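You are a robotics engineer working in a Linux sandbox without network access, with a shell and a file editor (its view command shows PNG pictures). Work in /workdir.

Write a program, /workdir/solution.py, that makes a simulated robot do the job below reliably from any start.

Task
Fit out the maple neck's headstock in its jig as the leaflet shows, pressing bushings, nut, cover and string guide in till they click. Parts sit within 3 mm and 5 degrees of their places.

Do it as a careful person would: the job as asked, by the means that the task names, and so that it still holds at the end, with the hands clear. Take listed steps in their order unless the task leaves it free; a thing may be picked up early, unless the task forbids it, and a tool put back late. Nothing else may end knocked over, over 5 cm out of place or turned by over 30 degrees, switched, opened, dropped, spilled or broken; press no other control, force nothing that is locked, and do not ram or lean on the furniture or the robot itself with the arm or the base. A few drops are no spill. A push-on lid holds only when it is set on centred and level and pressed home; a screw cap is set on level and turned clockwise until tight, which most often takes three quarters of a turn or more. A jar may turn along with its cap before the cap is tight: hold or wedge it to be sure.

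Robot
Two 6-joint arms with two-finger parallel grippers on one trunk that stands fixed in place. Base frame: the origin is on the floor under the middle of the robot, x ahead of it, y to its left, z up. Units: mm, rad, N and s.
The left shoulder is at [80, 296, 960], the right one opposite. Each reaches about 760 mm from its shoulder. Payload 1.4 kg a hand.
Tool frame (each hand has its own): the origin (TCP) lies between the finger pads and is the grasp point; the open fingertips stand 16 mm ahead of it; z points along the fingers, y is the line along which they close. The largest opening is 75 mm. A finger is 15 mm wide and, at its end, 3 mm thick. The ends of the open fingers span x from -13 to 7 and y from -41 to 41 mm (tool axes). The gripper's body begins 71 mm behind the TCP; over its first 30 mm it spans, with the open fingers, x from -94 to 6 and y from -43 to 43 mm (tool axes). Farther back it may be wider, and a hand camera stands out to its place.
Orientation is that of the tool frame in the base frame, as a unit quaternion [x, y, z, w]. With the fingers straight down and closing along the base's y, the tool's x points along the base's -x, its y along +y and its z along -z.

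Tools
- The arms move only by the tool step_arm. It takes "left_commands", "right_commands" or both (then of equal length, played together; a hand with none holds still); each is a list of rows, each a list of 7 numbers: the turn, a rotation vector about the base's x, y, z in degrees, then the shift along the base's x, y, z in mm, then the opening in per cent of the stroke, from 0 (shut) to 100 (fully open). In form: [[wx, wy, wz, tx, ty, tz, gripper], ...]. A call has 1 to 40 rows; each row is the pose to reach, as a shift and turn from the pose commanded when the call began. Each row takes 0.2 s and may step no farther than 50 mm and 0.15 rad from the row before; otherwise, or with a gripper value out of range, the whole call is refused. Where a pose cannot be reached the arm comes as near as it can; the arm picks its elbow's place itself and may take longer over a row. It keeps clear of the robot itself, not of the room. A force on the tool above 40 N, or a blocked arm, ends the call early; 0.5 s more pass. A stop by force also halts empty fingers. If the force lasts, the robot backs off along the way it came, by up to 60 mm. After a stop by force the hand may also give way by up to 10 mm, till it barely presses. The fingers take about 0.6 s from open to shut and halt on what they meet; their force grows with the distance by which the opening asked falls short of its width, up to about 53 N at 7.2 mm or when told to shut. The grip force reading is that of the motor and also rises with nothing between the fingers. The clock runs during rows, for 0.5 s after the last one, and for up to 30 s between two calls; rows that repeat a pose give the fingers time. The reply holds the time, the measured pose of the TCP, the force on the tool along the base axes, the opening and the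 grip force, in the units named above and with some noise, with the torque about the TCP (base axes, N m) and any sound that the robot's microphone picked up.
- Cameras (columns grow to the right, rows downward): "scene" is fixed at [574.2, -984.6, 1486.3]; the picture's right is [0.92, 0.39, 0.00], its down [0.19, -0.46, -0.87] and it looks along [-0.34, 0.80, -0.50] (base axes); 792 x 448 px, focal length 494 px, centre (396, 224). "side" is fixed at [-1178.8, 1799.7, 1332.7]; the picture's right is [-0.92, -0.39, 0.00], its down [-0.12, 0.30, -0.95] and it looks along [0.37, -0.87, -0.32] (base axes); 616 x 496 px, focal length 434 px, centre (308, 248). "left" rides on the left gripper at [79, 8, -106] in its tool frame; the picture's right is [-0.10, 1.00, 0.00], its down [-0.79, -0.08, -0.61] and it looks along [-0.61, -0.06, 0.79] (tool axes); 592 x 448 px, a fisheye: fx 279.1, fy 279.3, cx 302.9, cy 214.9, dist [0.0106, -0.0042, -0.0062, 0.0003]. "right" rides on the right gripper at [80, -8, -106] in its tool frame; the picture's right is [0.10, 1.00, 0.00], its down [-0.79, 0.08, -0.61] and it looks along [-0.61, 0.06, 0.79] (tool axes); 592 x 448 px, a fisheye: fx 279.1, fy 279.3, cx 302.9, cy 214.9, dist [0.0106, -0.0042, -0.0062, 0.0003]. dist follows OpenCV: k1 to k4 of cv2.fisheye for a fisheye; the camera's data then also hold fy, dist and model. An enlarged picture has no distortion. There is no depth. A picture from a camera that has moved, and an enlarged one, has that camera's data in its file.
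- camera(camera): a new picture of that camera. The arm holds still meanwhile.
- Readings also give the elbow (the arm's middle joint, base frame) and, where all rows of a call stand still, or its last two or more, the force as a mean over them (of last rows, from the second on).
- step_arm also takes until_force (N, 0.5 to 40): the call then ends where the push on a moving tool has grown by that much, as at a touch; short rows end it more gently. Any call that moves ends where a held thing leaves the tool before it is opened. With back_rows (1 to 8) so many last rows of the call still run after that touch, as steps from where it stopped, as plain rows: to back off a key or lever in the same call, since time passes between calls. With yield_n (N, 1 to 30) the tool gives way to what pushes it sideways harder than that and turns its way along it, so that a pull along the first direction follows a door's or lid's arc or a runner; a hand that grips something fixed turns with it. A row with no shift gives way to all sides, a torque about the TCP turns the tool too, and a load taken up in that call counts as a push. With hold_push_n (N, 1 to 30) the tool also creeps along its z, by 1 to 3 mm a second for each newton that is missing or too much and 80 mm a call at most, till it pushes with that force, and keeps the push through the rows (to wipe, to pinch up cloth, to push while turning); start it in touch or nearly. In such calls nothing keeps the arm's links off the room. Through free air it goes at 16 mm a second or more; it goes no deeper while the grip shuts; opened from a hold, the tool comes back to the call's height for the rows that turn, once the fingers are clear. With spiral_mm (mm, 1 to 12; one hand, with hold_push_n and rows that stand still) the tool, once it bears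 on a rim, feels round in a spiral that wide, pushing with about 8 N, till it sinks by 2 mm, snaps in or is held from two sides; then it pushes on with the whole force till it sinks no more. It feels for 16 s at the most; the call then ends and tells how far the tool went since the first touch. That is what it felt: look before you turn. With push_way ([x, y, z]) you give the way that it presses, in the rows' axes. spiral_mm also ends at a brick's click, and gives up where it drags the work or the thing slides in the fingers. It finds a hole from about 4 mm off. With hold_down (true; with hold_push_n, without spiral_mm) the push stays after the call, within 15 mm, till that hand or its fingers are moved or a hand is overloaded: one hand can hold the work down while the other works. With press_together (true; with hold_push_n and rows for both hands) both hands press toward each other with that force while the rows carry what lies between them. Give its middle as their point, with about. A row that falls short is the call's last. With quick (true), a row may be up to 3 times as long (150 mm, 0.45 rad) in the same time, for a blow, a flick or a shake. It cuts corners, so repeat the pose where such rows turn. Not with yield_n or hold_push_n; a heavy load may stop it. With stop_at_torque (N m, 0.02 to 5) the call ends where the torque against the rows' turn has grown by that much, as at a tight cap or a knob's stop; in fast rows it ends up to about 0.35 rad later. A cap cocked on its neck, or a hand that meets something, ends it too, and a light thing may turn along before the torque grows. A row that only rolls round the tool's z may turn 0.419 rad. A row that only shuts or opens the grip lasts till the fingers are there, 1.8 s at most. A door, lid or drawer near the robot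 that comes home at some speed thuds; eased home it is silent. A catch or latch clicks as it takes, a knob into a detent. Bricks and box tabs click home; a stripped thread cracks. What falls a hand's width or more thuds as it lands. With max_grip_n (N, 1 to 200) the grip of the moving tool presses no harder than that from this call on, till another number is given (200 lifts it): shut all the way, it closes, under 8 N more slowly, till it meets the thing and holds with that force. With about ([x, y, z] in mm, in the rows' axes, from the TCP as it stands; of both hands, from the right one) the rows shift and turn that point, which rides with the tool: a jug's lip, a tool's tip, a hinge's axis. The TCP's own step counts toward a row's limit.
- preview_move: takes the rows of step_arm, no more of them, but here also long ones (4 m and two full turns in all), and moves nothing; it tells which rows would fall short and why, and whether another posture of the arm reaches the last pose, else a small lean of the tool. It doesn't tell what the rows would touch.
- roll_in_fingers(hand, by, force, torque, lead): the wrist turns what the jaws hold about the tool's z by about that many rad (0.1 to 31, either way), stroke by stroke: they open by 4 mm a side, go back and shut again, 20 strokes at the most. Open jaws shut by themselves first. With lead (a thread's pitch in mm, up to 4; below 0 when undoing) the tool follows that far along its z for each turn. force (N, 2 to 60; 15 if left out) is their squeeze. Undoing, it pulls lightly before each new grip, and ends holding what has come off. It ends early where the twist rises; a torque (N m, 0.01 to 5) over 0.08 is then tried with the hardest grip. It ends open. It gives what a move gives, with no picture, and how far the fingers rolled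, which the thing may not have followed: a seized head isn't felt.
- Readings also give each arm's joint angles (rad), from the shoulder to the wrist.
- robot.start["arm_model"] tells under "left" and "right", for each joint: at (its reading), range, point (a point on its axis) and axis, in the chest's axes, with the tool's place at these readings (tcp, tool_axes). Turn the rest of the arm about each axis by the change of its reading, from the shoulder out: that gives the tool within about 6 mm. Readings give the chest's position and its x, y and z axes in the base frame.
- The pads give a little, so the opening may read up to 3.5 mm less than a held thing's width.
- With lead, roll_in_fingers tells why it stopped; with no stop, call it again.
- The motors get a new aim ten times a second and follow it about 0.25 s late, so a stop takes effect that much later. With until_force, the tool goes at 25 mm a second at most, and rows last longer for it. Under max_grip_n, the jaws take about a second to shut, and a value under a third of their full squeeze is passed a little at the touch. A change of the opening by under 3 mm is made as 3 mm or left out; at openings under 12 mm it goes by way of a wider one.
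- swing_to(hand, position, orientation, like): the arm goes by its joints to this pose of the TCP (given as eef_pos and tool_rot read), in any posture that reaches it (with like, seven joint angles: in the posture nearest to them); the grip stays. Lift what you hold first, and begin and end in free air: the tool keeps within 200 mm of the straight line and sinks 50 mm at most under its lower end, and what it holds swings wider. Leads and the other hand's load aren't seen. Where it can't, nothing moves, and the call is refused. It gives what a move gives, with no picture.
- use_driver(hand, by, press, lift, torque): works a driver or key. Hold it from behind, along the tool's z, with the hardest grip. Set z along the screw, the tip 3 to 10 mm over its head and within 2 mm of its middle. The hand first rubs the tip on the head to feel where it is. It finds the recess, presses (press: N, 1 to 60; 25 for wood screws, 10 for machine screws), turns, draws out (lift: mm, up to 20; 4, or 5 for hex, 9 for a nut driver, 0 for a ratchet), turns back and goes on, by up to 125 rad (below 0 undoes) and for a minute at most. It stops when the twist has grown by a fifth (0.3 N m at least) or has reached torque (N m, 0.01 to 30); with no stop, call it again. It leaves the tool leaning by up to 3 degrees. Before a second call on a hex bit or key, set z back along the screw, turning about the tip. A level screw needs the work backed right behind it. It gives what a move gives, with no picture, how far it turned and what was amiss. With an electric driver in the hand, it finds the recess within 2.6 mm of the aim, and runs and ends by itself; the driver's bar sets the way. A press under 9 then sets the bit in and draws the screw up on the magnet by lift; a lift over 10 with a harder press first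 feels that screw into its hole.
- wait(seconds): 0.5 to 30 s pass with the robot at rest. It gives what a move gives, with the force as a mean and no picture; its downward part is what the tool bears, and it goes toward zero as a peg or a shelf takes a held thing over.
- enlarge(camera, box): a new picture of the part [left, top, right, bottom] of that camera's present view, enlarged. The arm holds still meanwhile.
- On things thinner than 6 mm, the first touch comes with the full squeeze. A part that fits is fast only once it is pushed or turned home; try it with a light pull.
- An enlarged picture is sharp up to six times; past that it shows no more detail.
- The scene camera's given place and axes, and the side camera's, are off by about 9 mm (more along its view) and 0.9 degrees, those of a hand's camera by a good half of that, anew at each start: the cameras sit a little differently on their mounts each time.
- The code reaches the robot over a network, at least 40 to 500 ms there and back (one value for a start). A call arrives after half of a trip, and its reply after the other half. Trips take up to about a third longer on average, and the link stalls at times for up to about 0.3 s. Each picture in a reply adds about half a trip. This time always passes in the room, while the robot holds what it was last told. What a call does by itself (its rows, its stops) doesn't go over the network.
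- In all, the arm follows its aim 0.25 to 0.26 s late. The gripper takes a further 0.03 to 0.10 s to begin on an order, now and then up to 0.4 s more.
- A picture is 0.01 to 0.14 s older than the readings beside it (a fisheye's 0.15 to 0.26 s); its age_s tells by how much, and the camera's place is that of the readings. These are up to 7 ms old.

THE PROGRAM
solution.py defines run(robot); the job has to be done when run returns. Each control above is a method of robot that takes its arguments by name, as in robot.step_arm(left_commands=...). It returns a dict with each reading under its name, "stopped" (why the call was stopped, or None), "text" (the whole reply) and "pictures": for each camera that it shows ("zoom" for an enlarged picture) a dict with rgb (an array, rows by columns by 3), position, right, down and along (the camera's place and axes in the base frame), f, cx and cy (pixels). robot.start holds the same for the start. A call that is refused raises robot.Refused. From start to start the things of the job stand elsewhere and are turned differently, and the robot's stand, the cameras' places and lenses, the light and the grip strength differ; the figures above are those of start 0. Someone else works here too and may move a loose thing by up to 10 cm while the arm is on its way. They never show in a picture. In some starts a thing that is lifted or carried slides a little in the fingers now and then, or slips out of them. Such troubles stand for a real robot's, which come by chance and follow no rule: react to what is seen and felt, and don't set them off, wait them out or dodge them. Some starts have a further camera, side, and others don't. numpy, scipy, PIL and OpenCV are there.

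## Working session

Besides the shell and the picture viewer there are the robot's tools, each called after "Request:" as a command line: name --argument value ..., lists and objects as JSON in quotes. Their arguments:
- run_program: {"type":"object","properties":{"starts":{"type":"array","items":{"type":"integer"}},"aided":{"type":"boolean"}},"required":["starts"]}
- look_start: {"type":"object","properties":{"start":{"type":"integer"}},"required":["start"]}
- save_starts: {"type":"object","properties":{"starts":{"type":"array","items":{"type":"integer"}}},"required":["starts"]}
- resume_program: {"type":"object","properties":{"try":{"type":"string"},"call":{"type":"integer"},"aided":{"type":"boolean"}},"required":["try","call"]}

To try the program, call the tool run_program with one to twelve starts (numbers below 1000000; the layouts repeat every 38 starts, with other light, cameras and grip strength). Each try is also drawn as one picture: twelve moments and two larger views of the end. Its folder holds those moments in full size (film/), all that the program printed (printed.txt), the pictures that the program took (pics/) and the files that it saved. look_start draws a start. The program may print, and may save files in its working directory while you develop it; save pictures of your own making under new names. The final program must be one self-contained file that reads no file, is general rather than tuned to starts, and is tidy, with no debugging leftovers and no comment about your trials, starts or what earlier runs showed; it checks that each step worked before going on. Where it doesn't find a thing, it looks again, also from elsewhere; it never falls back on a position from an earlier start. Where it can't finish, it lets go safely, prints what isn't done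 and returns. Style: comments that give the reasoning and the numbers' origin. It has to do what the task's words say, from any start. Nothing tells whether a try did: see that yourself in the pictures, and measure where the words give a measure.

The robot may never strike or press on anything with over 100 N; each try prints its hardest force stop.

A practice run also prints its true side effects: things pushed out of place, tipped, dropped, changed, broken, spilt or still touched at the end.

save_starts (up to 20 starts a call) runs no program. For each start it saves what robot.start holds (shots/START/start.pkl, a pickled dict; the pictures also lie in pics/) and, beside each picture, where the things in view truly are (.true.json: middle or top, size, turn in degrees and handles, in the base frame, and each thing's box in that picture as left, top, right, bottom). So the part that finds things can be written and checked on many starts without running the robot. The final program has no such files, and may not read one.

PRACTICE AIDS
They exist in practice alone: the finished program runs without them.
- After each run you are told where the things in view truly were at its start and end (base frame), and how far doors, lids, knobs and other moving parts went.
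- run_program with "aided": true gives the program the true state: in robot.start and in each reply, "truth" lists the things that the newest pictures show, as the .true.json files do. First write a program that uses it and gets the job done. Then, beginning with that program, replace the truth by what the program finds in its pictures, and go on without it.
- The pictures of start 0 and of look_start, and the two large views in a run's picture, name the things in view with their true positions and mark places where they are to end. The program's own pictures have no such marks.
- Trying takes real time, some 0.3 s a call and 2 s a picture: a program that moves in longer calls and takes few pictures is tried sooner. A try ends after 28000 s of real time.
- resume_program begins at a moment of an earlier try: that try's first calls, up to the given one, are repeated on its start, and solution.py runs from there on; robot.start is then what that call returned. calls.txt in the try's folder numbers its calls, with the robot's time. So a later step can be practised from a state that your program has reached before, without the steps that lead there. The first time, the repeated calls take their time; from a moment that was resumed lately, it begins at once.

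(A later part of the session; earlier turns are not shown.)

```bash
cd /workdir; cat dev/src/d_arm.py
```

```text
# --------------------------------------------------------------------------- calibration

class Sighting:
    def __init__(self, names, miss, root):
        self.names, self.miss, self.root, self.slopes = names, miss, root, None

    def rest(self):
        """What the sighting still misses by, in standard deviations."""
        return self.root @ self.miss()


class Calibration:
    """Least squares over everything the hand cameras have seen of the neck, the jig and the fingers.

    The arms read some mm and degrees off, differently at each start. The unknowns are named
    blocks of numbers: each arm's errors and the poses of the things that serve as landmarks.
    """

    def __init__(self):
        self.value, self.prior, self.sightings = {}, {}, []

    def add(self, name, mean, spread):
        self.value[name] = np.array(mean, float)
        self.prior[name] = np.array(mean, float), np.array(spread, float)

    def slopes(self, names, miss):
        base, columns = miss(), []
        for name in names:
            value = self.value[name]
            for k in range(len(value)):
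                value[k] += 1e-4
                columns.append((miss() - base) / 1e-4)
                value[k] -= 1e-4
        return np.array(columns).T

    def observe(self, names, miss, covariance):
        """`miss()` should be zero, within `covariance`, once the blocks `names` are right."""
        self.sightings.append(Sighting(names, miss, np.linalg.inv(np.linalg.cholesky(covariance))))
        for sighting in self.sightings[-8:]:  # older ones' slopes have settled
            sighting.slopes = self.slopes(sighting.names, sighting.rest)
        ends = dict(zip(self.value, np.cumsum([len(v) for v in self.value.values()])))
        index = {name: np.arange(end - len(self.value[name]), end) for name, end in ends.items()}
        mean, spread = (np.concatenate(column) for column in zip(*self.prior.values()))
        for round_ in range(4):
            normal = np.diag(spread ** -2)
            pull = (mean - np.concatenate(list(self.value.values()))) / spread ** 2
            for sighting in self.sightings:
                where, rest = np.concatenate([index[name] for name in sighting.names]), sighting.rest()
                # A sighting that stays far off (a bad fit) loses its say.
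                weight = 1 if round_ == 0 and sighting is self.sightings[-1] else 1 / (1 + (rest @ rest / 25) ** 2)
                normal[np.ix_(where, where)] += weight * sighting.slopes.T @ sighting.slopes
                pull[where] -= weight * sighting.slopes.T @ rest
            step = np.linalg.solve(normal, pull)
            for name in self.value:
                self.value[name] += step[index[name]]
        return norm(self.sightings[-1].rest())


# --------------------------------------------------------------------------- the arms

def hand_at(place, tilt=0.0, yaw=0.0, lean=0.0):
    """A tool pose: fingers down and closing along y, tilted outward, leaning sideways, then turned."""
    return shift(*place) @ spin(z=yaw) @ spin(x=lean) @ spin(y=180 - tilt)


class Stopped(Failure):
    """The robot cut a move short."""


class Arm:
    """One arm with its camera. Poses given to it and read from it are true ones, as calibrated."""

    JOINTS = [0, 1, 3, 4, 5, 6]  # the third of the seven listed joints is a dummy
    # Measured by moving each joint to and fro: a joint stops this far (rad) short of its aim,
    FRICTION = np.array([5, 18, 6, 8, 10, 8]) / 1000
    DROOP = np.array([0, 3, 0, 0, 0, 0]) / 1000  # and the shoulder rests this much beyond it.
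    STIFFNESS = np.array([80, 80, 80, 10, 10, 10])  # N m / rad, from pressing on the bench

    def __init__(self, robot, side, calibration):
        self.robot, self.side, self.calibration = robot, side, calibration
        start, model = robot.start, robot.start['arm_model'][side]
        chest = shift(*start['chest position'])
        self.home = np.array(model['at'])[self.JOINTS]
        self.limits = np.array(model['range'])[self.JOINTS]
        self.pivots = carry(chest, model['point'])[self.JOINTS]
        self.axes = unit(np.array(model['axis'])[self.JOINTS])
        self.twists = np.zeros((6, 4, 4))  # each joint's motion as a matrix, for Rodrigues' formula
        self.twists[:, :3, :3] = np.cross(np.eye(3), self.axes[:, None])
        self.twists[:, :3, 3] = np.cross(self.pivots, self.axes)
        self.tool_home = chest @ pose(model['tcp'], Rotation.from_matrix(np.transpose(model['tool_axes'])).as_rotvec())
        self.q = self.q_aim = self.home
        self.aim = None  # the pose last commanded, in the robot's own terms; None while unknown
        self.sense = np.zeros(6)  # which way each joint moved last
        self.opening, self.load = 75.0, 0.0  # mm, N
        self.take(start)
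        self.lens = start['pictures'][side]
        axes = Rotation.from_matrix(np.transpose([self.lens[k] for k in ('right', 'down', 'along')]))
        self.mount = inv(self.forward(self.q)[0]) @ pose(self.lens['position'], axes.as_rotvec())
        # The errors: joint zeros, sag for each 100 mm of lever, play, the base's pose, the camera's.
        calibration.add(side, np.r_[[0] * 6, 0, 2, -0.5, 4, 4, 0, -2.8, -0.8, -0.3, 0, -1, -1, [0] * 12] / 1000,
                        np.r_[[0.03] * 6, [0.002] * 6, [0.001] * 6, 4, 4, 10, 0.02, 0.02, 0.005, [5] * 3, [0.015] * 3])

    # ---- the robot's own model

    def forward(self, q):
        """The tool's pose at these joint angles (one set or many), and how it moves with each joint."""
        angle = (q - self.home)[..., None, None]
        links = np.eye(4) + np.sin(angle) * self.twists + (1 - np.cos(angle)) * (self.twists @ self.twists)
        chain = np.stack(list(itertools.accumulate(np.moveaxis(links, -3, 0), np.matmul)), -3)
        T = chain[..., 5, :, :] @ self.tool_home
        axes = (chain[..., :3, :3] @ self.axes[..., None])[..., 0]
        pivots = (chain[..., :3, :3] @ self.pivots[..., None])[..., 0] + chain[..., :3, 3]
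        return T, np.swapaxes(np.concatenate([np.cross(axes, T[..., None, :3, 3] - pivots), axes], -1), -1, -2)

    def inverse(self, T, q=None):
        """Joint angles that reach the pose(s), starting from `q`; NaN where there are none."""
        if q is None:
            out = T[..., :2, 3] - self.pivots[0, :2]
            bearing = np.arctan2(out[..., 1], out[..., 0])
            roll = wrap(np.arctan2(-T[..., 0, 1], T[..., 1, 1]) - bearing, 2 * np.pi)
            q = np.stack(np.broadcast_arrays(bearing * self.axes[0, 2], 0.6, 1.4, 0.9, np.pi / 2, roll), -1)
        weight = np.repeat([1, 200], 3)
        for _ in range(25):
            now, jacobian = self.forward(q)
            miss, jacobian = gap(now, T) * weight, jacobian * weight[:, None]
            if np.all(norm(miss) < 0.01):
                break
            across = np.swapaxes(jacobian, -1, -2)
            step = np.linalg.solve(across @ jacobian + 4 * np.eye(6), across @ miss[..., None])[..., 0]
            q = np.clip(q + step * np.minimum(1, 0.5 / (np.abs(step).max(-1, keepdims=True) + 1e-9)), *self.limits.T)
        return np.where(norm(miss)[..., None] < 0.05, q, np.nan)

    # ---- the calibrated model

    def slip(self, q, sense):
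        """How far the true joint angles lie from the readings `q`."""
        zero, sag, play = self.calibration.value[self.side][:18].reshape(3, 6)
        T, jacobian = self.forward(q)
        middle = T[..., :3, :3] @ (-44, 0, -100)  # of the hand, whose weight bends the arm
        lever = jacobian[..., 4, :] * middle[..., :1] - jacobian[..., 3, :] * middle[..., 1:2] - jacobian[..., 2, :]
        return zero + sag * lever / 100 + play * sense

    def base(self):
        shoulder = shift(*self.pivots[0])
        return shoulder @ nudge(self.calibration.value[self.side][18:24]) @ inv(shoulder)

    def camera_mount(self):
        return self.mount @ nudge(self.calibration.value[self.side][24:])

    def state(self):
        """The joint readings, and toward which side the motors pull."""
        return self.q, np.tanh((self.q_aim - self.q) / 0.003)

    def tool(self, state=None):
        q, sense = state or self.state()
        return self.base() @ self.forward(q + self.slip(q, sense))[0]

    def camera(self, state=None):
        return self.tool(state) @ self.camera_mount()

    def angles(self, T, q=None):
        """True joint angles for true pose(s); NaN if out of reach."""
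        return self.inverse(inv(self.base()) @ T, q)

    def room(self, T):
        """How far (rad) the joints would stay from their stops at the pose(s); below 0 if out of reach."""
        q = np.nan_to_num(self.angles(T), nan=9.0)
        q = q - self.slip(q, 0)
        # The elbow needs more: stretched out, it loses its hold on the reach.
        return np.minimum((q - self.limits[:, 0] - (0, 0, 0.2, 0, 0, 0)).min(-1), (self.limits[:, 1] - q).min(-1))

    # ---- moving

    def take(self, reply):
        self.reply = reply
        read = pose(reply[self.side + '_eef_pos'], Rotation.from_quat(reply[self.side + '_tool_rot']).as_rotvec())
        coarse = np.array(reply[self.side + '_joint angles'])[self.JOINTS]
        fine = self.inverse(read, coarse)  # the pose is read finer than the angles are
        self.q = coarse if np.isnan(fine[0]) else fine
        self.width = reply[self.side + '_width']

    def swing(self, q):
        """Go to joint readings `q` by the robot's own planner. The commanded pose is known afterward."""
        T = self.forward(q)[0]
        self.take(self.robot.swing_to(hand=self.side, position=T[:3, 3].tolist(), like=np.insert(q, 2, 0).tolist(),
                                      orientation=Rotation.from_matrix(T[:3, :3]).as_quat().tolist()))
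        self.aim, self.q_aim = T, q

    def aims(self, path, force=(0, 0, 0), point=(0, 0, 0)):
        """The joint aims that make the arm run through true joint angles `path` in spite of its friction.

        On top of that it bears its load, and pushes with `force` (N) at `point` (tool frame).
        """
        path, far = np.array(path), self.q + self.slip(*self.state())
        senses = []
        for q in path:
            back = (q - far) * self.sense < -0.0015
            self.sense = np.where(back | (self.sense == 0), np.sign(q - far), self.sense)
            far = np.where((q - far) * self.sense > 0, q, far)
            senses.append(self.sense)
        T, jacobian = self.forward(path)
        force = np.broadcast_to(np.add(force, (0, 0, self.load)), (len(path), 3))
        wrench = np.c_[force, np.cross(T[:, :3, :3] @ point, force)]
        bend = (wrench[:, None] @ jacobian)[:, 0] / 1000 / self.STIFFNESS
        return list(path - self.slip(path, np.array(senses)) + self.FRICTION * senses - self.DROOP + bend)

    def through(self, poses):
        """True joint angles for a list of poses."""
        path = self.angles(np.array(poses))
        if np.isnan(path).any():
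            raise Failure(f'the {self.side} arm cannot reach {poses[-1][:3, 3].round()}')
        return list(path)

    def line(self, start, goal, step):
        return self.through(between(start, goal, step))

    def way_to(self, goal, height):
        """True joint angles that rise to `height`, cross over and come down to the goal."""
        here = self.tool()
        above = [raised(T, max(0, height - T[2, 3])) for T in (here, goal)]
        up, down = self.line(here, above[0], 15), self.line(above[1], goal, 15)
        across = np.linspace(up[-1], self.line(above[1], above[1], 15)[0], 60)
        way = gap(*(self.forward(q)[0] for q in (across[:-1], across[1:])))
        count = int(max(norm(way[:, :3]).sum() / 35, norm(way[:, 3:]).sum() / 0.12)) + 2
        across = np.linspace(across[0], across[-1], count)
        T, jacobian = self.forward(across)
        # Joints that move evenly let the hand sink midway. The shoulder makes up for it.
        across[:, 1] += (np.linspace(T[0, 2, 3], T[-1, 2, 3], count) - T[:, 2, 3]) / jacobian[:, 2, 1]
        return [*up, *across, across[-1], *down]  # the corners come twice, as the arm would cut them

    def rows(self, aims):
        """Rows for step_arm that command these joint aims, and the poses they stand for."""
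        poses = self.forward(np.array(aims))[0]
        way = gap(self.aim, poses)
        opening = np.full(len(way), np.clip(self.opening / 0.75, 0, 100))
        return np.c_[np.degrees(way[:, 3:]), way[:, :3], opening].tolist(), poses

    def run(self, aims, **options):
        return run_arms({self: aims}, **options)

    def move(self, goal, step=20.0):
        aims = self.aims(self.line(self.tool(), goal, step))
        return self.run(aims + aims[-1:])

    def travel(self, goal, height):
        aims = self.aims(self.way_to(goal, height))
        return self.run(aims + aims[-1:])

    def glide(self, goal, force=(0, 0, 0), point=(0, 0, 0)):
        """A short move by the joints, which wanders about half as much as one by rows."""
        self.swing(self.aims(self.through([goal]), force, point)[0])

    def land(self, goal, point, within, rise=6.0, tries=8):
        """Come down on a pose till `point` (tool frame) stops `within` mm (level, upright) of its place.

        The joints stick and slip, so small corrections don't work: each landing is off by about
        0.8 mm at random, and the remedy is another landing. The hand rocks by 2 degrees on the
        way, so that every joint moves and takes up its play.
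        """
        place, bias = carry(goal, point), np.zeros(3)
        rock = shift(*place) @ pose(turn=0.035 * unit((place - self.pivots[0]) * (1, 1, 0))) @ shift(*-place)
        for count in range(1, tries + 1):
            above = shift(*bias + (0, 0, rise)) @ rock @ goal
            aims = self.aims(self.line(self.tool(), above, 12) + self.through([above])
                             + self.line(above, shift(*bias) @ goal, 4))
            self.run(aims + aims[-1:])
            miss = place - carry(self.tool(), point)
            if norm(miss[:2]) < within[0] and abs(miss[2]) < within[1]:
                break
            bias += miss / (count + 0.5)
        print('   land', count, miss, bias)  # DEV
        return miss

    def push(self, force, point, way=(0, 0, 0), rows=3):
        """Shift the hand by `way` while it builds up a force (N) at `point`, and keep that force."""
        poses = [shift(*np.multiply(way, part)) @ self.tool() for part in np.arange(1, rows + 1) / rows]
        aims = self.aims(self.through(poses), np.outer(np.arange(1, rows + 1) / rows, force), point)
        return self.run(aims + aims[-1:] * 2)

    def ease(self):
        """Take the push off, without moving."""
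        self.run(list(np.linspace(self.q_aim, self.q, 3)[1:]))

    def grip(self, opening, **options):
        self.opening = opening
        return self.run([self.q_aim], **options)

    # ---- looking

    def look(self, points=None):
        """A picture: the camera's whole view, or the part that holds `points`, enlarged."""
        T = self.camera()
        if points is None:
            picture = self.robot.camera(camera=self.side)['pictures'][self.side]
        else:
            pixels = to_pixels(self.lens, carry(inv(T), points))
            size = self.lens['rgb'].shape[1::-1]
            half = np.clip(np.ptp(pixels, axis=0).max() / 2, 40, 170)
            middle = np.clip((pixels.min(0) + pixels.max(0)) / 2, half, np.array(size) - half)
            picture = self.robot.enlarge(camera=self.side, box=np.r_[middle - half, middle + half].tolist())
            picture = picture['pictures']['zoom']
        view = View(picture, T)
        view.arm, view.state, view.tool, view.width = self, self.state(), self.tool(), self.width
        return view

    def mount_miss(self, seen):
        return six_of(self.camera_mount() @ seen)

    def sight_fingers(self):
        """Learn where the camera sits from the fingertips, which must stand against a light ground."""
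        shape = fingers(round(self.width, 1))
        view = self.look(carry(self.tool(), [(0, side * (self.width / 2 + 12), 0) for side in (-1, 1)]))
        view.T = self.camera_mount()
        fit = Fit(shape, [view], np.eye(4), (3, 3, 3, 0.02, 0.02, 0.02), 3.0)
        if fit.support > 0.6:
            covariance = np.linalg.inv(fit.info + np.eye(6) * 1e-3) + np.diag([0.1] * 3 + [0.005] * 3) ** 2
            self.calibration.observe([self.side], functools.partial(self.mount_miss, inv(view.T) @ fit.T), covariance)
        return fit


def run_arms(plans, **options):
    """Command each arm's joint aims (lists of one length), one to a row. Gives the robot's last reply."""
    plans = {arm: np.array([arm.q_aim, *aims]) for arm, aims in plans.items()}
    ways = np.array([gap(*(arm.forward(q)[0] for q in (aims[:-1], aims[1:]))) for arm, aims in plans.items()])
    counts = np.maximum(norm(ways[..., :3]) / 45, norm(ways[..., 3:]) / 0.135).max(0).astype(int) + 1  # 50 mm, 0.15 rad
    plans = {arm: np.vstack([np.linspace(a, b, count + 1)[1:] for a, b, count in zip(aims, aims[1:], counts)])
             for arm, aims in plans.items()}
    for first in range(0, counts.sum(), 40):
        commands = {}
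        for arm, aims in plans.items():
            commands[arm.side + '_commands'], poses = arm.rows(aims[first:first + 40])
            arm.next_aim = poses[-1], aims[first:first + 40][-1]
        reply = arm.robot.step_arm(**commands, **options)
        for arm in plans:
            arm.take(reply)
            arm.aim, arm.q_aim = arm.next_aim
        if reply['stopped']:
            for arm in plans:
                arm.swing(arm.q)  # a stop leaves the commanded pose somewhere on the way
            raise Stopped(reply['stopped'])
    return reply


def hide_fingers(view, margin=1.5):
    view.cover(fingers(round(view.width, 1)), view.tool, margin)
    view.cover(PALM, view.tool)
    return view
```

```bash
cd /workdir; cat dev/src/e_world.py dev/src/f_job.py
```

```text
# --------------------------------------------------------------------------- things and their grips

TILTS, YAWS = np.arange(-50, 51, 5), np.arange(0, 360, 15)  # the grips that are considered, in degrees
ANY_WAY, EITHER_WAY, ONE_WAY = range(24), (0, 12), (0,)  # as indices into YAWS


def around(point, radius):
    """The corners of an octahedron, to tell a camera which space to take in."""
    return np.asarray(point) + radius * np.vstack([np.eye(3), -np.eye(3)])


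def turned(T, point, angles):
    """T turned about the vertical through `point`, by each of the angles (degrees)."""
    return [shift(*point) @ spin(z=angle) @ shift(*-np.asarray(point)) @ T for angle in angles]


def pinch(height, tips, tilt, yaw, lean=0.0):
    """The tool's pose that pinches the z axis at `height`, with the fingers' lowest edge at `tips`."""
    sine, cosine = np.sin(np.radians(tilt)), np.cos(np.radians(tilt))
    end, back, front = FINGER[0][:3]
    x = (back + front) / 2 + 4 * sine  # a tilted pad holds a flat thing near its lower corner
    z = end - (height - tips - max((front - x) * sine, (back - x) * sine)) / cosine
    return hand_at((0, 0, height), tilt, yaw, lean) @ shift(-x, 0, -z)


@functools.lru_cache(16)
def hand_points(opening):
    """Points on the hand in the tool's frame: fingers, palm, wrist motor and camera."""
    sections = np.array(FINGER)
    points = [*itertools.product((-94, -45, 8), (-48, 0, 48), [-60]), *itertools.product([-130], (-45, 45), [-180]),
              *around((86, 0, -115), 20)]
    for z in (14.3, 7, -2, -12.4, -28, -46.7, -72):
        x0, x1, y0, y1 = (np.interp(-z, -sections[:, 0], column) for column in sections.T[1:])
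        points += [(x, side * (opening / 2 + y), z) for x in np.linspace(x0, x1, 4) for y in (y0 - 4, y1) for side in (-1, 1)]
    return np.array(points)


class Kind:
    """A kind of loose part.

    tone, size: its colour and breadth (mm), for spotting it from afar.
    width, height, tips: it is pinched where it is `width` wide, at `height`, the fingers reaching down to `tips`.
    grips: the yaws at which the fingers may close on it. turns: those by which it may sit turned in its place.
    entry: how far it goes into its hole. over: how far above its seat it is clear of everything.
    press: the opening of the fingers that press it home; None if it needs no pressing.
    """

    def __init__(self, name, shape, tone, size, width, height, tips, grips, turns, entry, over, press):
        self.name, self.shape, self.tone, self.size, self.width = name, shape, tone, size, width
        self.height, self.tips, self.turns, self.entry, self.over, self.press = height, tips, turns, entry, over, press
        self.opening, self.top = width + 10, shape.points[:, 2].max()
        self.radius = norm(shape.points - (0, 0, height / 2)).max()
        self.grasps = np.array([[pinch(height, tips, tilt, yaw) for yaw in YAWS] for tilt in TILTS])
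        self.barred = np.where(np.isin(range(len(YAWS)), grips), 0, np.inf)
        self.round = turns is ANY_WAY


HEADS = Kind('machine head', HEAD, GOLD, 31, 5.8, 28, 20, ANY_WAY, ONE_WAY, 5.0, 5.0, None)
BUSHINGS = Kind('bushing', BUSHING, GOLD, 31, 14.2, 8.5, 4.0, ANY_WAY, ANY_WAY, 6.4, 19.4, 8.5)
NUTS = Kind('nut', NUT, WHITE, 21, 6.0, 8.5, 5.0, EITHER_WAY, ONE_WAY, 5.5, 5.5, 0.0)
COVERS = Kind('truss rod cover', COVER, BLACK, 45, 30.0, 9.2, 6.0, EITHER_WAY, ONE_WAY, 7.3, 7.3, 0.0)
GUIDES = Kind('string guide', GUIDE, STEEL, 21, 12.0, 15.5, 11.0, ANY_WAY, ANY_WAY, 8.0, 8.0, 0.0)


class Thing:
    """A shape at pose T. A loose part also has a kind, and has no pose while it is lost."""

    def __init__(self, shape, T=None, kind=None):
        self.shape, self.T, self.kind = shape, T, kind
        self.done = False

    def points(self):
        return carry(self.T, self.shape.points)


class Landmark(Thing):
    """A thing that lies level on the bench and whose pose is part of the calibration."""

    def __init__(self, calibration, shape, T):
        self.calibration, self.shape, self.name = calibration, shape, len(calibration.value)
        self.anchor = shift(T[0, 3], T[1, 3], BENCH) @ spin(z=yaw_of(T))
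        calibration.add(self.name, np.zeros(6), (100, 100, 0.4, 0.0005, 0.001, 0.3))

    @property
    def T(self):
        return self.anchor @ nudge(self.calibration.value[self.name])

    def sighted(self, view, fit):
        """Feed a fit to the calibration. Gives how far off it stays, in standard deviations."""
        seen = inv(view.T) @ fit.T
        # What the arm's model leaves out: about 0.3 mm and 1.5 mrad at the fingertips.
        tips = inv(fit.T) @ view.tool
        spread = np.array([six_of(tips @ nudge(row) @ inv(tips)) for row in np.diag([0.3] * 3 + [0.0015] * 3)])
        covariance = np.linalg.inv(fit.info + np.diag([1e-4] * 3 + [1] * 3)) + spread.T @ spread
        return self.calibration.observe([view.arm.side, self.name],
                                        functools.partial(self.miss, view.arm, view.state, seen), covariance)

    def miss(self, arm, state, seen):
        return six_of(inv(arm.camera(state) @ seen) @ self.T)


class Bench:
    """What is known to be where."""

    def __init__(self):
        self.neck = self.jig = self.rack = None
        self.parts = [Thing(kind.shape, kind=kind) for kind in [HEADS] * 6 + [BUSHINGS] * 6 + [NUTS, COVERS, GUIDES]]

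    def all_of(self, kind):
        return [part for part in self.parts if part.kind is kind]

    def things(self, skip=None):
        return [thing for thing in [self.neck, self.jig, self.rack, *self.parts]
                if thing is not None and thing is not skip and thing.T is not None]

    @staticmethod
    def beside(points, T, body):
        """How far the points lie outside the footprint of a body at pose T (below 0: inside)."""
        ways = ring(0, 0, 0, 1, 16) @ spin(z=yaw_of(T))[:3, :3].T
        return (points @ ways.T - (carry(T, body) @ ways.T).max(0)).max(-1)

    def ground(self, place):
        """The height of the broad surface at a place: bench, rack, jig or neck."""
        return max([BENCH] + [carry(thing.T, body)[:, 2].max() for thing in self.things() if thing.shape.bulk
                              and thing not in self.parts for body in thing.shape.bulk
                              if np.ptp(body[:, 0]) > 10 and self.beside(place, thing.T, body) < 0])

    def clearance(self, points, skip=None):
        """How clear the points are of everything: 1 stands for 6 mm beside a thing or 3 mm above it."""
        clear = (points[..., 2] - BENCH) / 3
        middle = points.reshape(-1, 3).mean(0)
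        for thing in self.things(skip):
            for body in thing.shape.bulk:
                if self.beside(middle, thing.T, body) < 300:
                    above = (points[..., 2] - carry(thing.T, body)[:, 2].max()) / 3
                    low = above < 1
                    clear[low] = np.minimum(clear[low], np.maximum(above[low], self.beside(points[low], thing.T, body) / 6))
        return clear

    def mask(self, view, skip=None):
        """Rule out what the hand and the known parts (but one) hide in a view."""
        hide_fingers(view)
        for part in self.parts:
            if part is not skip and part.T is not None and norm(part.T[:3, 3] - view.T[:3, 3]) < 700:
                view.cover(part.shape, part.T, 1.0, self.ground(part.T[:3, 3]))
        return view

    def free_spots(self):
        """Places on the bare bench, between its front edge and the jig, where a part can be set down."""
        spots = carry(self.jig.T, list(itertools.product(range(-215, -80, 25), range(-130, 400, 25), [0])))
        room = np.min([self.beside(spots, thing.T, body) for thing in self.things() for body in thing.shape.bulk], 0)
        return spots[room > min(50, room.max() - 5)]


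def locate(shape, view, T, point, reach, swing, heights=(0,)):
    """Find a flat landmark near pose T: within `reach` mm at `point`, and `swing` degrees."""
    guesses = []
    for height in heights:
        poses = turned(raised(T, height), point, np.linspace(-swing, swing, 2 * int(swing / 1.5) + 1))
        guesses.append(search(shape, view, poses, reach, 1.5 if reach > 30 else 1.0))
    fits = [Fit(shape, [view], guess, (10, 10, 10, 0.06, 0.06, 0.06), 3.5 if len(heights) > 1 else 2.0, frame=shift(*point))
            for guess, _ in sorted(guesses, key=lambda guess: -guess[1])[:2]]
    return max(fits, key=lambda fit: fit.support)


def recognise(kind, view, poses, reach, floor):
    """The fit of a part that stands within `reach` mm of one of the poses, as high up as they do."""
    guess, _ = search(kind.shape, view, poses, reach, 0.6, floor)
    level, eye = carry(guess, kind.shape.points)[:, 2].min(), view.T[:3, 3]
    roll = 0.001 if kind.round else 0.1
    fit = Fit(kind.shape, [view], guess, (3, 3, 1, 0.1, 0.1, roll), 2.0, floor)
    # One picture tells the direction of a part well and its distance badly, so it is slid along
    # the line of sight till it rests on its ground. A slight lean is taken for noise.
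    T = fit.T
    leaning = lean_of(T) > 5
    if not leaning:
        middle = shift(z=kind.height / 2)
        T = shift(*(T @ middle)[:3, 3]) @ spin(z=yaw_of(T)) @ inv(middle)
    ray = T[:3, 3] - eye
    T = shift(*ray * (level - carry(T, kind.shape.points)[:, 2].min()) / ray[2]) @ T
    lean = 0.05 if leaning else 0.003
    return Fit(kind.shape, [view], T, (2, 2, 0.1, lean, lean, roll), 1.0, floor, frame=shift(*T[:3, 3]))


def vantage(arm, point, back, tilt=5, yaw=0):
    """A pose in reach, as near as can be to the one asked, that shows the point clear of the fingers."""
    grid = np.array(list(itertools.product(range(0, 55, 5), range(-90, 91, 10))))
    aside = shift(0.325 * (106 + back) - 79, 0, -back)  # the point lies 18 degrees off the fingers' direction
    poses = np.array([hand_at(point, *angles) @ aside for angles in grid])
    cost = np.where(arm.room(poses) > 0.1, np.abs(grid - (tilt, yaw)) @ (1, 0.3), np.inf)
    if np.isinf(cost.min()):
        raise Failure(f'the {arm.side} arm cannot look at {np.round(point)}')
    return poses[cost.argmin()]


# --------------------------------------------------------------------------- choosing grips

CRUISE = BENCH + 72  # the tallest things in the way are the posts in the jig, 56 mm high


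def grip_costs(bench, arm, part, T):
    """For each of the kind's grips, how awkward it is with the part at T; inf where it is impossible."""
    tools = T @ part.kind.grasps
    room = np.minimum(arm.room(tools), arm.room(raised(tools, max(0, CRUISE - T[2, 3]) + 10)))
    clear = np.zeros(room.shape)
    if room.max() > 0.04:
        reached = tools[room > 0.04]
        points = hand_points(part.kind.opening) @ np.swapaxes(reached[:, :3, :3], 1, 2) + reached[:, None, :3, 3]
        clear[room > 0.04] = bench.clearance(points, part).min(1)
    tilt = np.degrees(np.arcsin(-tools[..., 2, 0]))  # a level camera judges distance badly
    lean = np.degrees(np.arcsin(tools[..., 2, 1]))
    facing = np.cross(tools[..., :3, 1], (0, 0, 1))[..., :2] @ unit(T[:2, 3] - arm.pivots[0, :2])  # 1: straight out
    cost = (3 * np.maximum(0, 1 - room / 0.25) ** 2 + 3 * np.maximum(0, 1 - clear) ** 2
            + ((tilt - 5) / 40) ** 2 + (lean / 25) ** 2 + 0.15 * (1 - facing))
    return np.where((clear > 0.15) & (tools[..., 2, 2] < -0.5), cost, np.inf)


def match(take, put, turns):
    """The cheapest grip that serves at both ends of a move: its cost, the part's turn, its index."""
    total = take + np.array([np.roll(put, -turn, 1) for turn in turns])
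    turn, *index = np.unravel_index(total.argmin(), total.shape)
    return total.min(), turns[turn], tuple(index)


def next_move(bench, arms, part, seat):
    """The next move that takes a part toward its seat: cost, arm, grasp, goal, and whether that is the seat.

    Only the first arm reaches the seats. A part that it can't bring there in one go is first
    set down on the bench, by either arm, where and how it suits.
    """
    kind, first = part.kind, arms[0]
    take = {arm: grip_costs(bench, arm, part, part.T) + kind.barred for arm in arms}
    end = grip_costs(bench, first, part, raised(seat, 3 + max(0, kind.entry - kind.tips))) + kind.barred
    cost, turn, index = match(take[first], end, kind.turns)
    moves = [(cost, first, kind.grasps[index], seat @ spin(z=YAWS[turn]), True)]
    detour = 1.2  # the cost of handling it twice
    if cost > detour + end.min() and kind is not GUIDES:  # the guide doesn't stand on its pin
        spots = bench.free_spots()
        for arm in (arm for arm in arms if take[arm].min() < np.inf):
            reach = np.max([np.abs(norm(spots[:, :2] - a.pivots[0, :2]) - 380) for a in (first, arm)], 0)
            for spot in spots[np.argsort(reach + 0.1 * norm(spots - part.T[:3, 3]))[:6:3]]:
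                there = {a: grip_costs(bench, a, part, shift(*spot)) for a in {first, arm}}
                for turn in ANY_WAY:
                    onward = match(np.roll(there[first], -turn, 1) + kind.barred, end, kind.turns)[0]
                    cost, _, index = match(take[arm], there[arm], [turn])
                    moves.append((cost + onward + detour, arm, kind.grasps[index], shift(*spot) @ spin(z=YAWS[turn]), False))
    return min(moves, key=lambda move: move[0])

# --------------------------------------------------------------------------- finding things

class Eyes:
    """Calibrates the arms and keeps the picture of the bench up to date."""

    # Views (tilt, yaw, distance) that differ enough to tell an arm's errors apart.
    ROUND = ((25, -40, 90), (0, 50, 80), (30, 0, 70), (15, 80, 80), (10, -80, 80))

    def __init__(self, robot):
        self.calibration, self.bench = Calibration(), Bench()
        self.arms = self.right, self.left = [Arm(robot, side, self.calibration) for side in ('right', 'left')]
        self.busy = []  # the arms that are out over the bench

    @staticmethod
    def rest_pose(arm):
        return hand_at((300, np.sign(arm.pivots[0, 1]) * 400, 950))

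    def park(self, keep=None):
        for arm in self.busy:
            if arm is not keep:
                arm.travel(self.rest_pose(arm), CRUISE + 18)
        self.busy = [keep] if keep else []

    def go(self, arm, goal, hang=18.0):
        """Take the hand to a pose, over everything on the bench; `hang` mm hang below its TCP."""
        self.park(arm)
        arm.travel(goal, CRUISE + hang)

    def find(self, arm, shape, guess, point, reach, swing):
        """Make a landmark of the shape, whose `point` is within about `reach` mm of where `guess` puts it."""
        for aside in ((0, 0), (0, 90), (-60, -90), (80, 0), (60, 180), (60, -180)):
            T = shift(*aside) @ guess
            self.go(arm, vantage(arm, carry(T, point), 200, 10))
            view = self.bench.mask(hide_fingers(arm.look(), 8))
            T, _ = search(shape, view, turned(T, carry(T, point), np.arange(-swing, swing + 1, 1.5)), reach, 2.0)
            place = carry(T, point)
            try:
                self.go(arm, vantage(arm, place, 150))
            except Failure:
                continue
            view = self.bench.mask(hide_fingers(arm.look(around(place, 120)), 8))
            fit = locate(shape, view, T, place, 40, 6, range(-24, 25, 8))
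            print('find', s6(fit.T), fit.support, fit.count)  # DEV
            if fit.support > 0.68 and fit.count > 100:
                landmark = Landmark(self.calibration, shape, fit.T)
                landmark.sighted(view, fit)
                return landmark
        raise Failure('a thing that the job needs is not to be found')

    def sight(self, arm, landmark, point, tilt, yaw, back, shape=None, doubt=15):
        """Improve the calibration by one more view of a landmark, which may seem `doubt` mm off."""
        place = carry(landmark.T, point)
        self.go(arm, vantage(arm, place, back, tilt, yaw))
        view = self.bench.mask(hide_fingers(arm.look(around(place, 65 + doubt)), 8))
        fit = locate(shape or landmark.shape, view, landmark.T, place, doubt, 3 if doubt < 30 else 6,
                     (0,) if doubt < 30 else range(-24, 25, 8))
        good = fit.support > 0.68 and fit.count > 60
        off = carry(fit.T, point) - place  # DEV
        chi = landmark.sighted(view, fit) if good else -1
        print('sight', arm.side, point, tilt, yaw, off, '%.2f %d chi %.1f' % (fit.support, fit.count, chi))  # DEV
        return good

    def calibrate(self):
        bench, right, left = self.bench, self.right, self.left
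        for arm in self.arms:
            arm.swing(arm.angles(self.rest_pose(arm)))
        bench.neck = self.find(right, NECK, shift(350, -250, BENCH), (0, 20, HEADSTOCK), 220, 12)
        for view, y in zip(self.ROUND, (20, 20, 80, 100, 20)):
            self.sight(right, bench.neck, (0, y, HEADSTOCK), *view)
        bench.jig = self.find(right, JIG, shift(*carry(bench.neck.T, (200, 0, 0))), (0, 0, PLATE), 180, 6)
        for view in ((35, -35, 80), (30, 40, 80), (30, 0, 50), (10, 0, 70)):
            self.sight(right, bench.jig, (0, 0, PLATE), *view)
        self.sight_fingers(right, (-130, 0, 0))
        self.sight(left, bench.neck, (0, 500, FRETBOARD), 5, 0, 150, doubt=45)
        for view, y in zip(self.ROUND, (500, 480, 430, 400, 480)):
            self.sight(left, bench.neck, (0, y, FRETBOARD), *view)
        self.sight(left, bench.neck, (0, 260, FRETBOARD), 20, -40, 80)
        self.sight_fingers(left, (-160, 400, 0))
        for view in ((15, 0, 90), (30, -30, 80)):
            self.sight(left, bench.jig, (0, 538, 42), *view, shape=CRADLE)
        bench.rack = Landmark(self.calibration, RACK, bench.jig.T @ RACK_BY_JIG)
        if not any([self.sight(left, bench.rack, (0, y, RACK_TOP), 5, 0, 110, doubt=6) for y in (210, -55)]):
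            bench.rack = self.find(left, RACK, bench.rack.T, (0, 80, RACK_TOP), 120, 6)

    def sight_fingers(self, arm, place):
        """Sight the fingertips against the bench, near a place given in the jig's frame."""
        for step in range(5):
            self.go(arm, hand_at(raised(self.bench.jig.T @ shift(*place), 130)[:3, 3] + (-25 * step, 30 * step, 0), 5))
            fit = arm.sight_fingers()
            print('fingers', s6(fit.T), fit.support)  # DEV
            if fit.support > 0.6:
                return
        raise Failure(f'the {arm.side} camera does not make out its fingers')

    def examine(self, arm, part, poses, reach):
        """Look for the part within `reach` mm of the poses. If it is there, it gets its new pose."""
        kind, place = part.kind, poses[0][:3, 3]
        view = self.bench.mask(arm.look(around(place + (0, 0, kind.height / 2), kind.radius + reach)), part)
        return self.read(view, part, poses, reach)

    def read(self, view, part, poses, reach):
        fit = recognise(part.kind, view, poses, reach, self.bench.ground(poses[0][:3, 3]) + 0.7)
        print('   see', part.kind.name, s6(fit.T), '%.2f %d' % (fit.support, fit.count))  # DEV
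        if fit.support > 0.6 and fit.count > 40:
            part.T = fit.T
            return True
        return False

    def lost(self, kind):
        return [part for part in self.bench.all_of(kind) if part.T is None]

    def scan(self, arm, centre, kind, reach=220):
        """From high up, zoom in on each spot near `centre` that has the kind's colour."""
        bench = self.bench
        self.go(arm, vantage(arm, centre, 220))
        view = bench.mask(arm.look())
        places = spots(view, centre + (0, 0, 12), reach, kind.tone, kind.size)
        print('scan', arm.side, centre, len(places))  # DEV
        for place in places[:12]:
            if not self.lost(kind):
                return
            if all(norm(part.T[:3, 3] - place) > 22 for part in bench.parts if part.T is not None):
                T = shift(*place[:2], bench.ground(place))
                self.examine(arm, self.lost(kind)[0], turned(T, place, [0] if kind.round else range(0, 360, 10)), 20)

    def hunt(self, kind, near):
        """Search the bench for the lost parts of a kind, beginning near a place."""
        grid = carry(self.bench.jig.T, list(itertools.product((-110, -210, 20), (-60, 140, 320, 500), [0])))
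        for centre in [near, *sorted(grid, key=lambda centre: norm(centre - near))]:
            if not self.lost(kind):
                return
            arm = min(self.arms, key=lambda arm: norm(centre - arm.pivots[0]))
            self.scan(arm, np.r_[centre[:2], BENCH], kind)

    def survey(self):
        """Find all the parts: those of the rack at their places there, the machine heads on the bench."""
        bench, left = self.bench, self.left
        places = [(NUTS, -78, RACK_TOP), (GUIDES, -42, 4), (COVERS, 0, 8)] + [(BUSHINGS, y, RACK_TOP) for _, y in PINS]
        for first in range(0, len(places), 3):
            self.go(left, vantage(left, carry(bench.rack.T, (0, places[first + 1][1], RACK_TOP)), 90))
            for kind, y, z in places[first:first + 3]:
                T = bench.rack.T @ shift(0, y, z)
                self.examine(left, self.lost(kind)[0], turned(T, T[:3, 3], [0] if kind.round else range(-15, 16, 5)), 18)
        self.hunt(HEADS, carry(bench.jig.T, (-100, 40, 0)))
```

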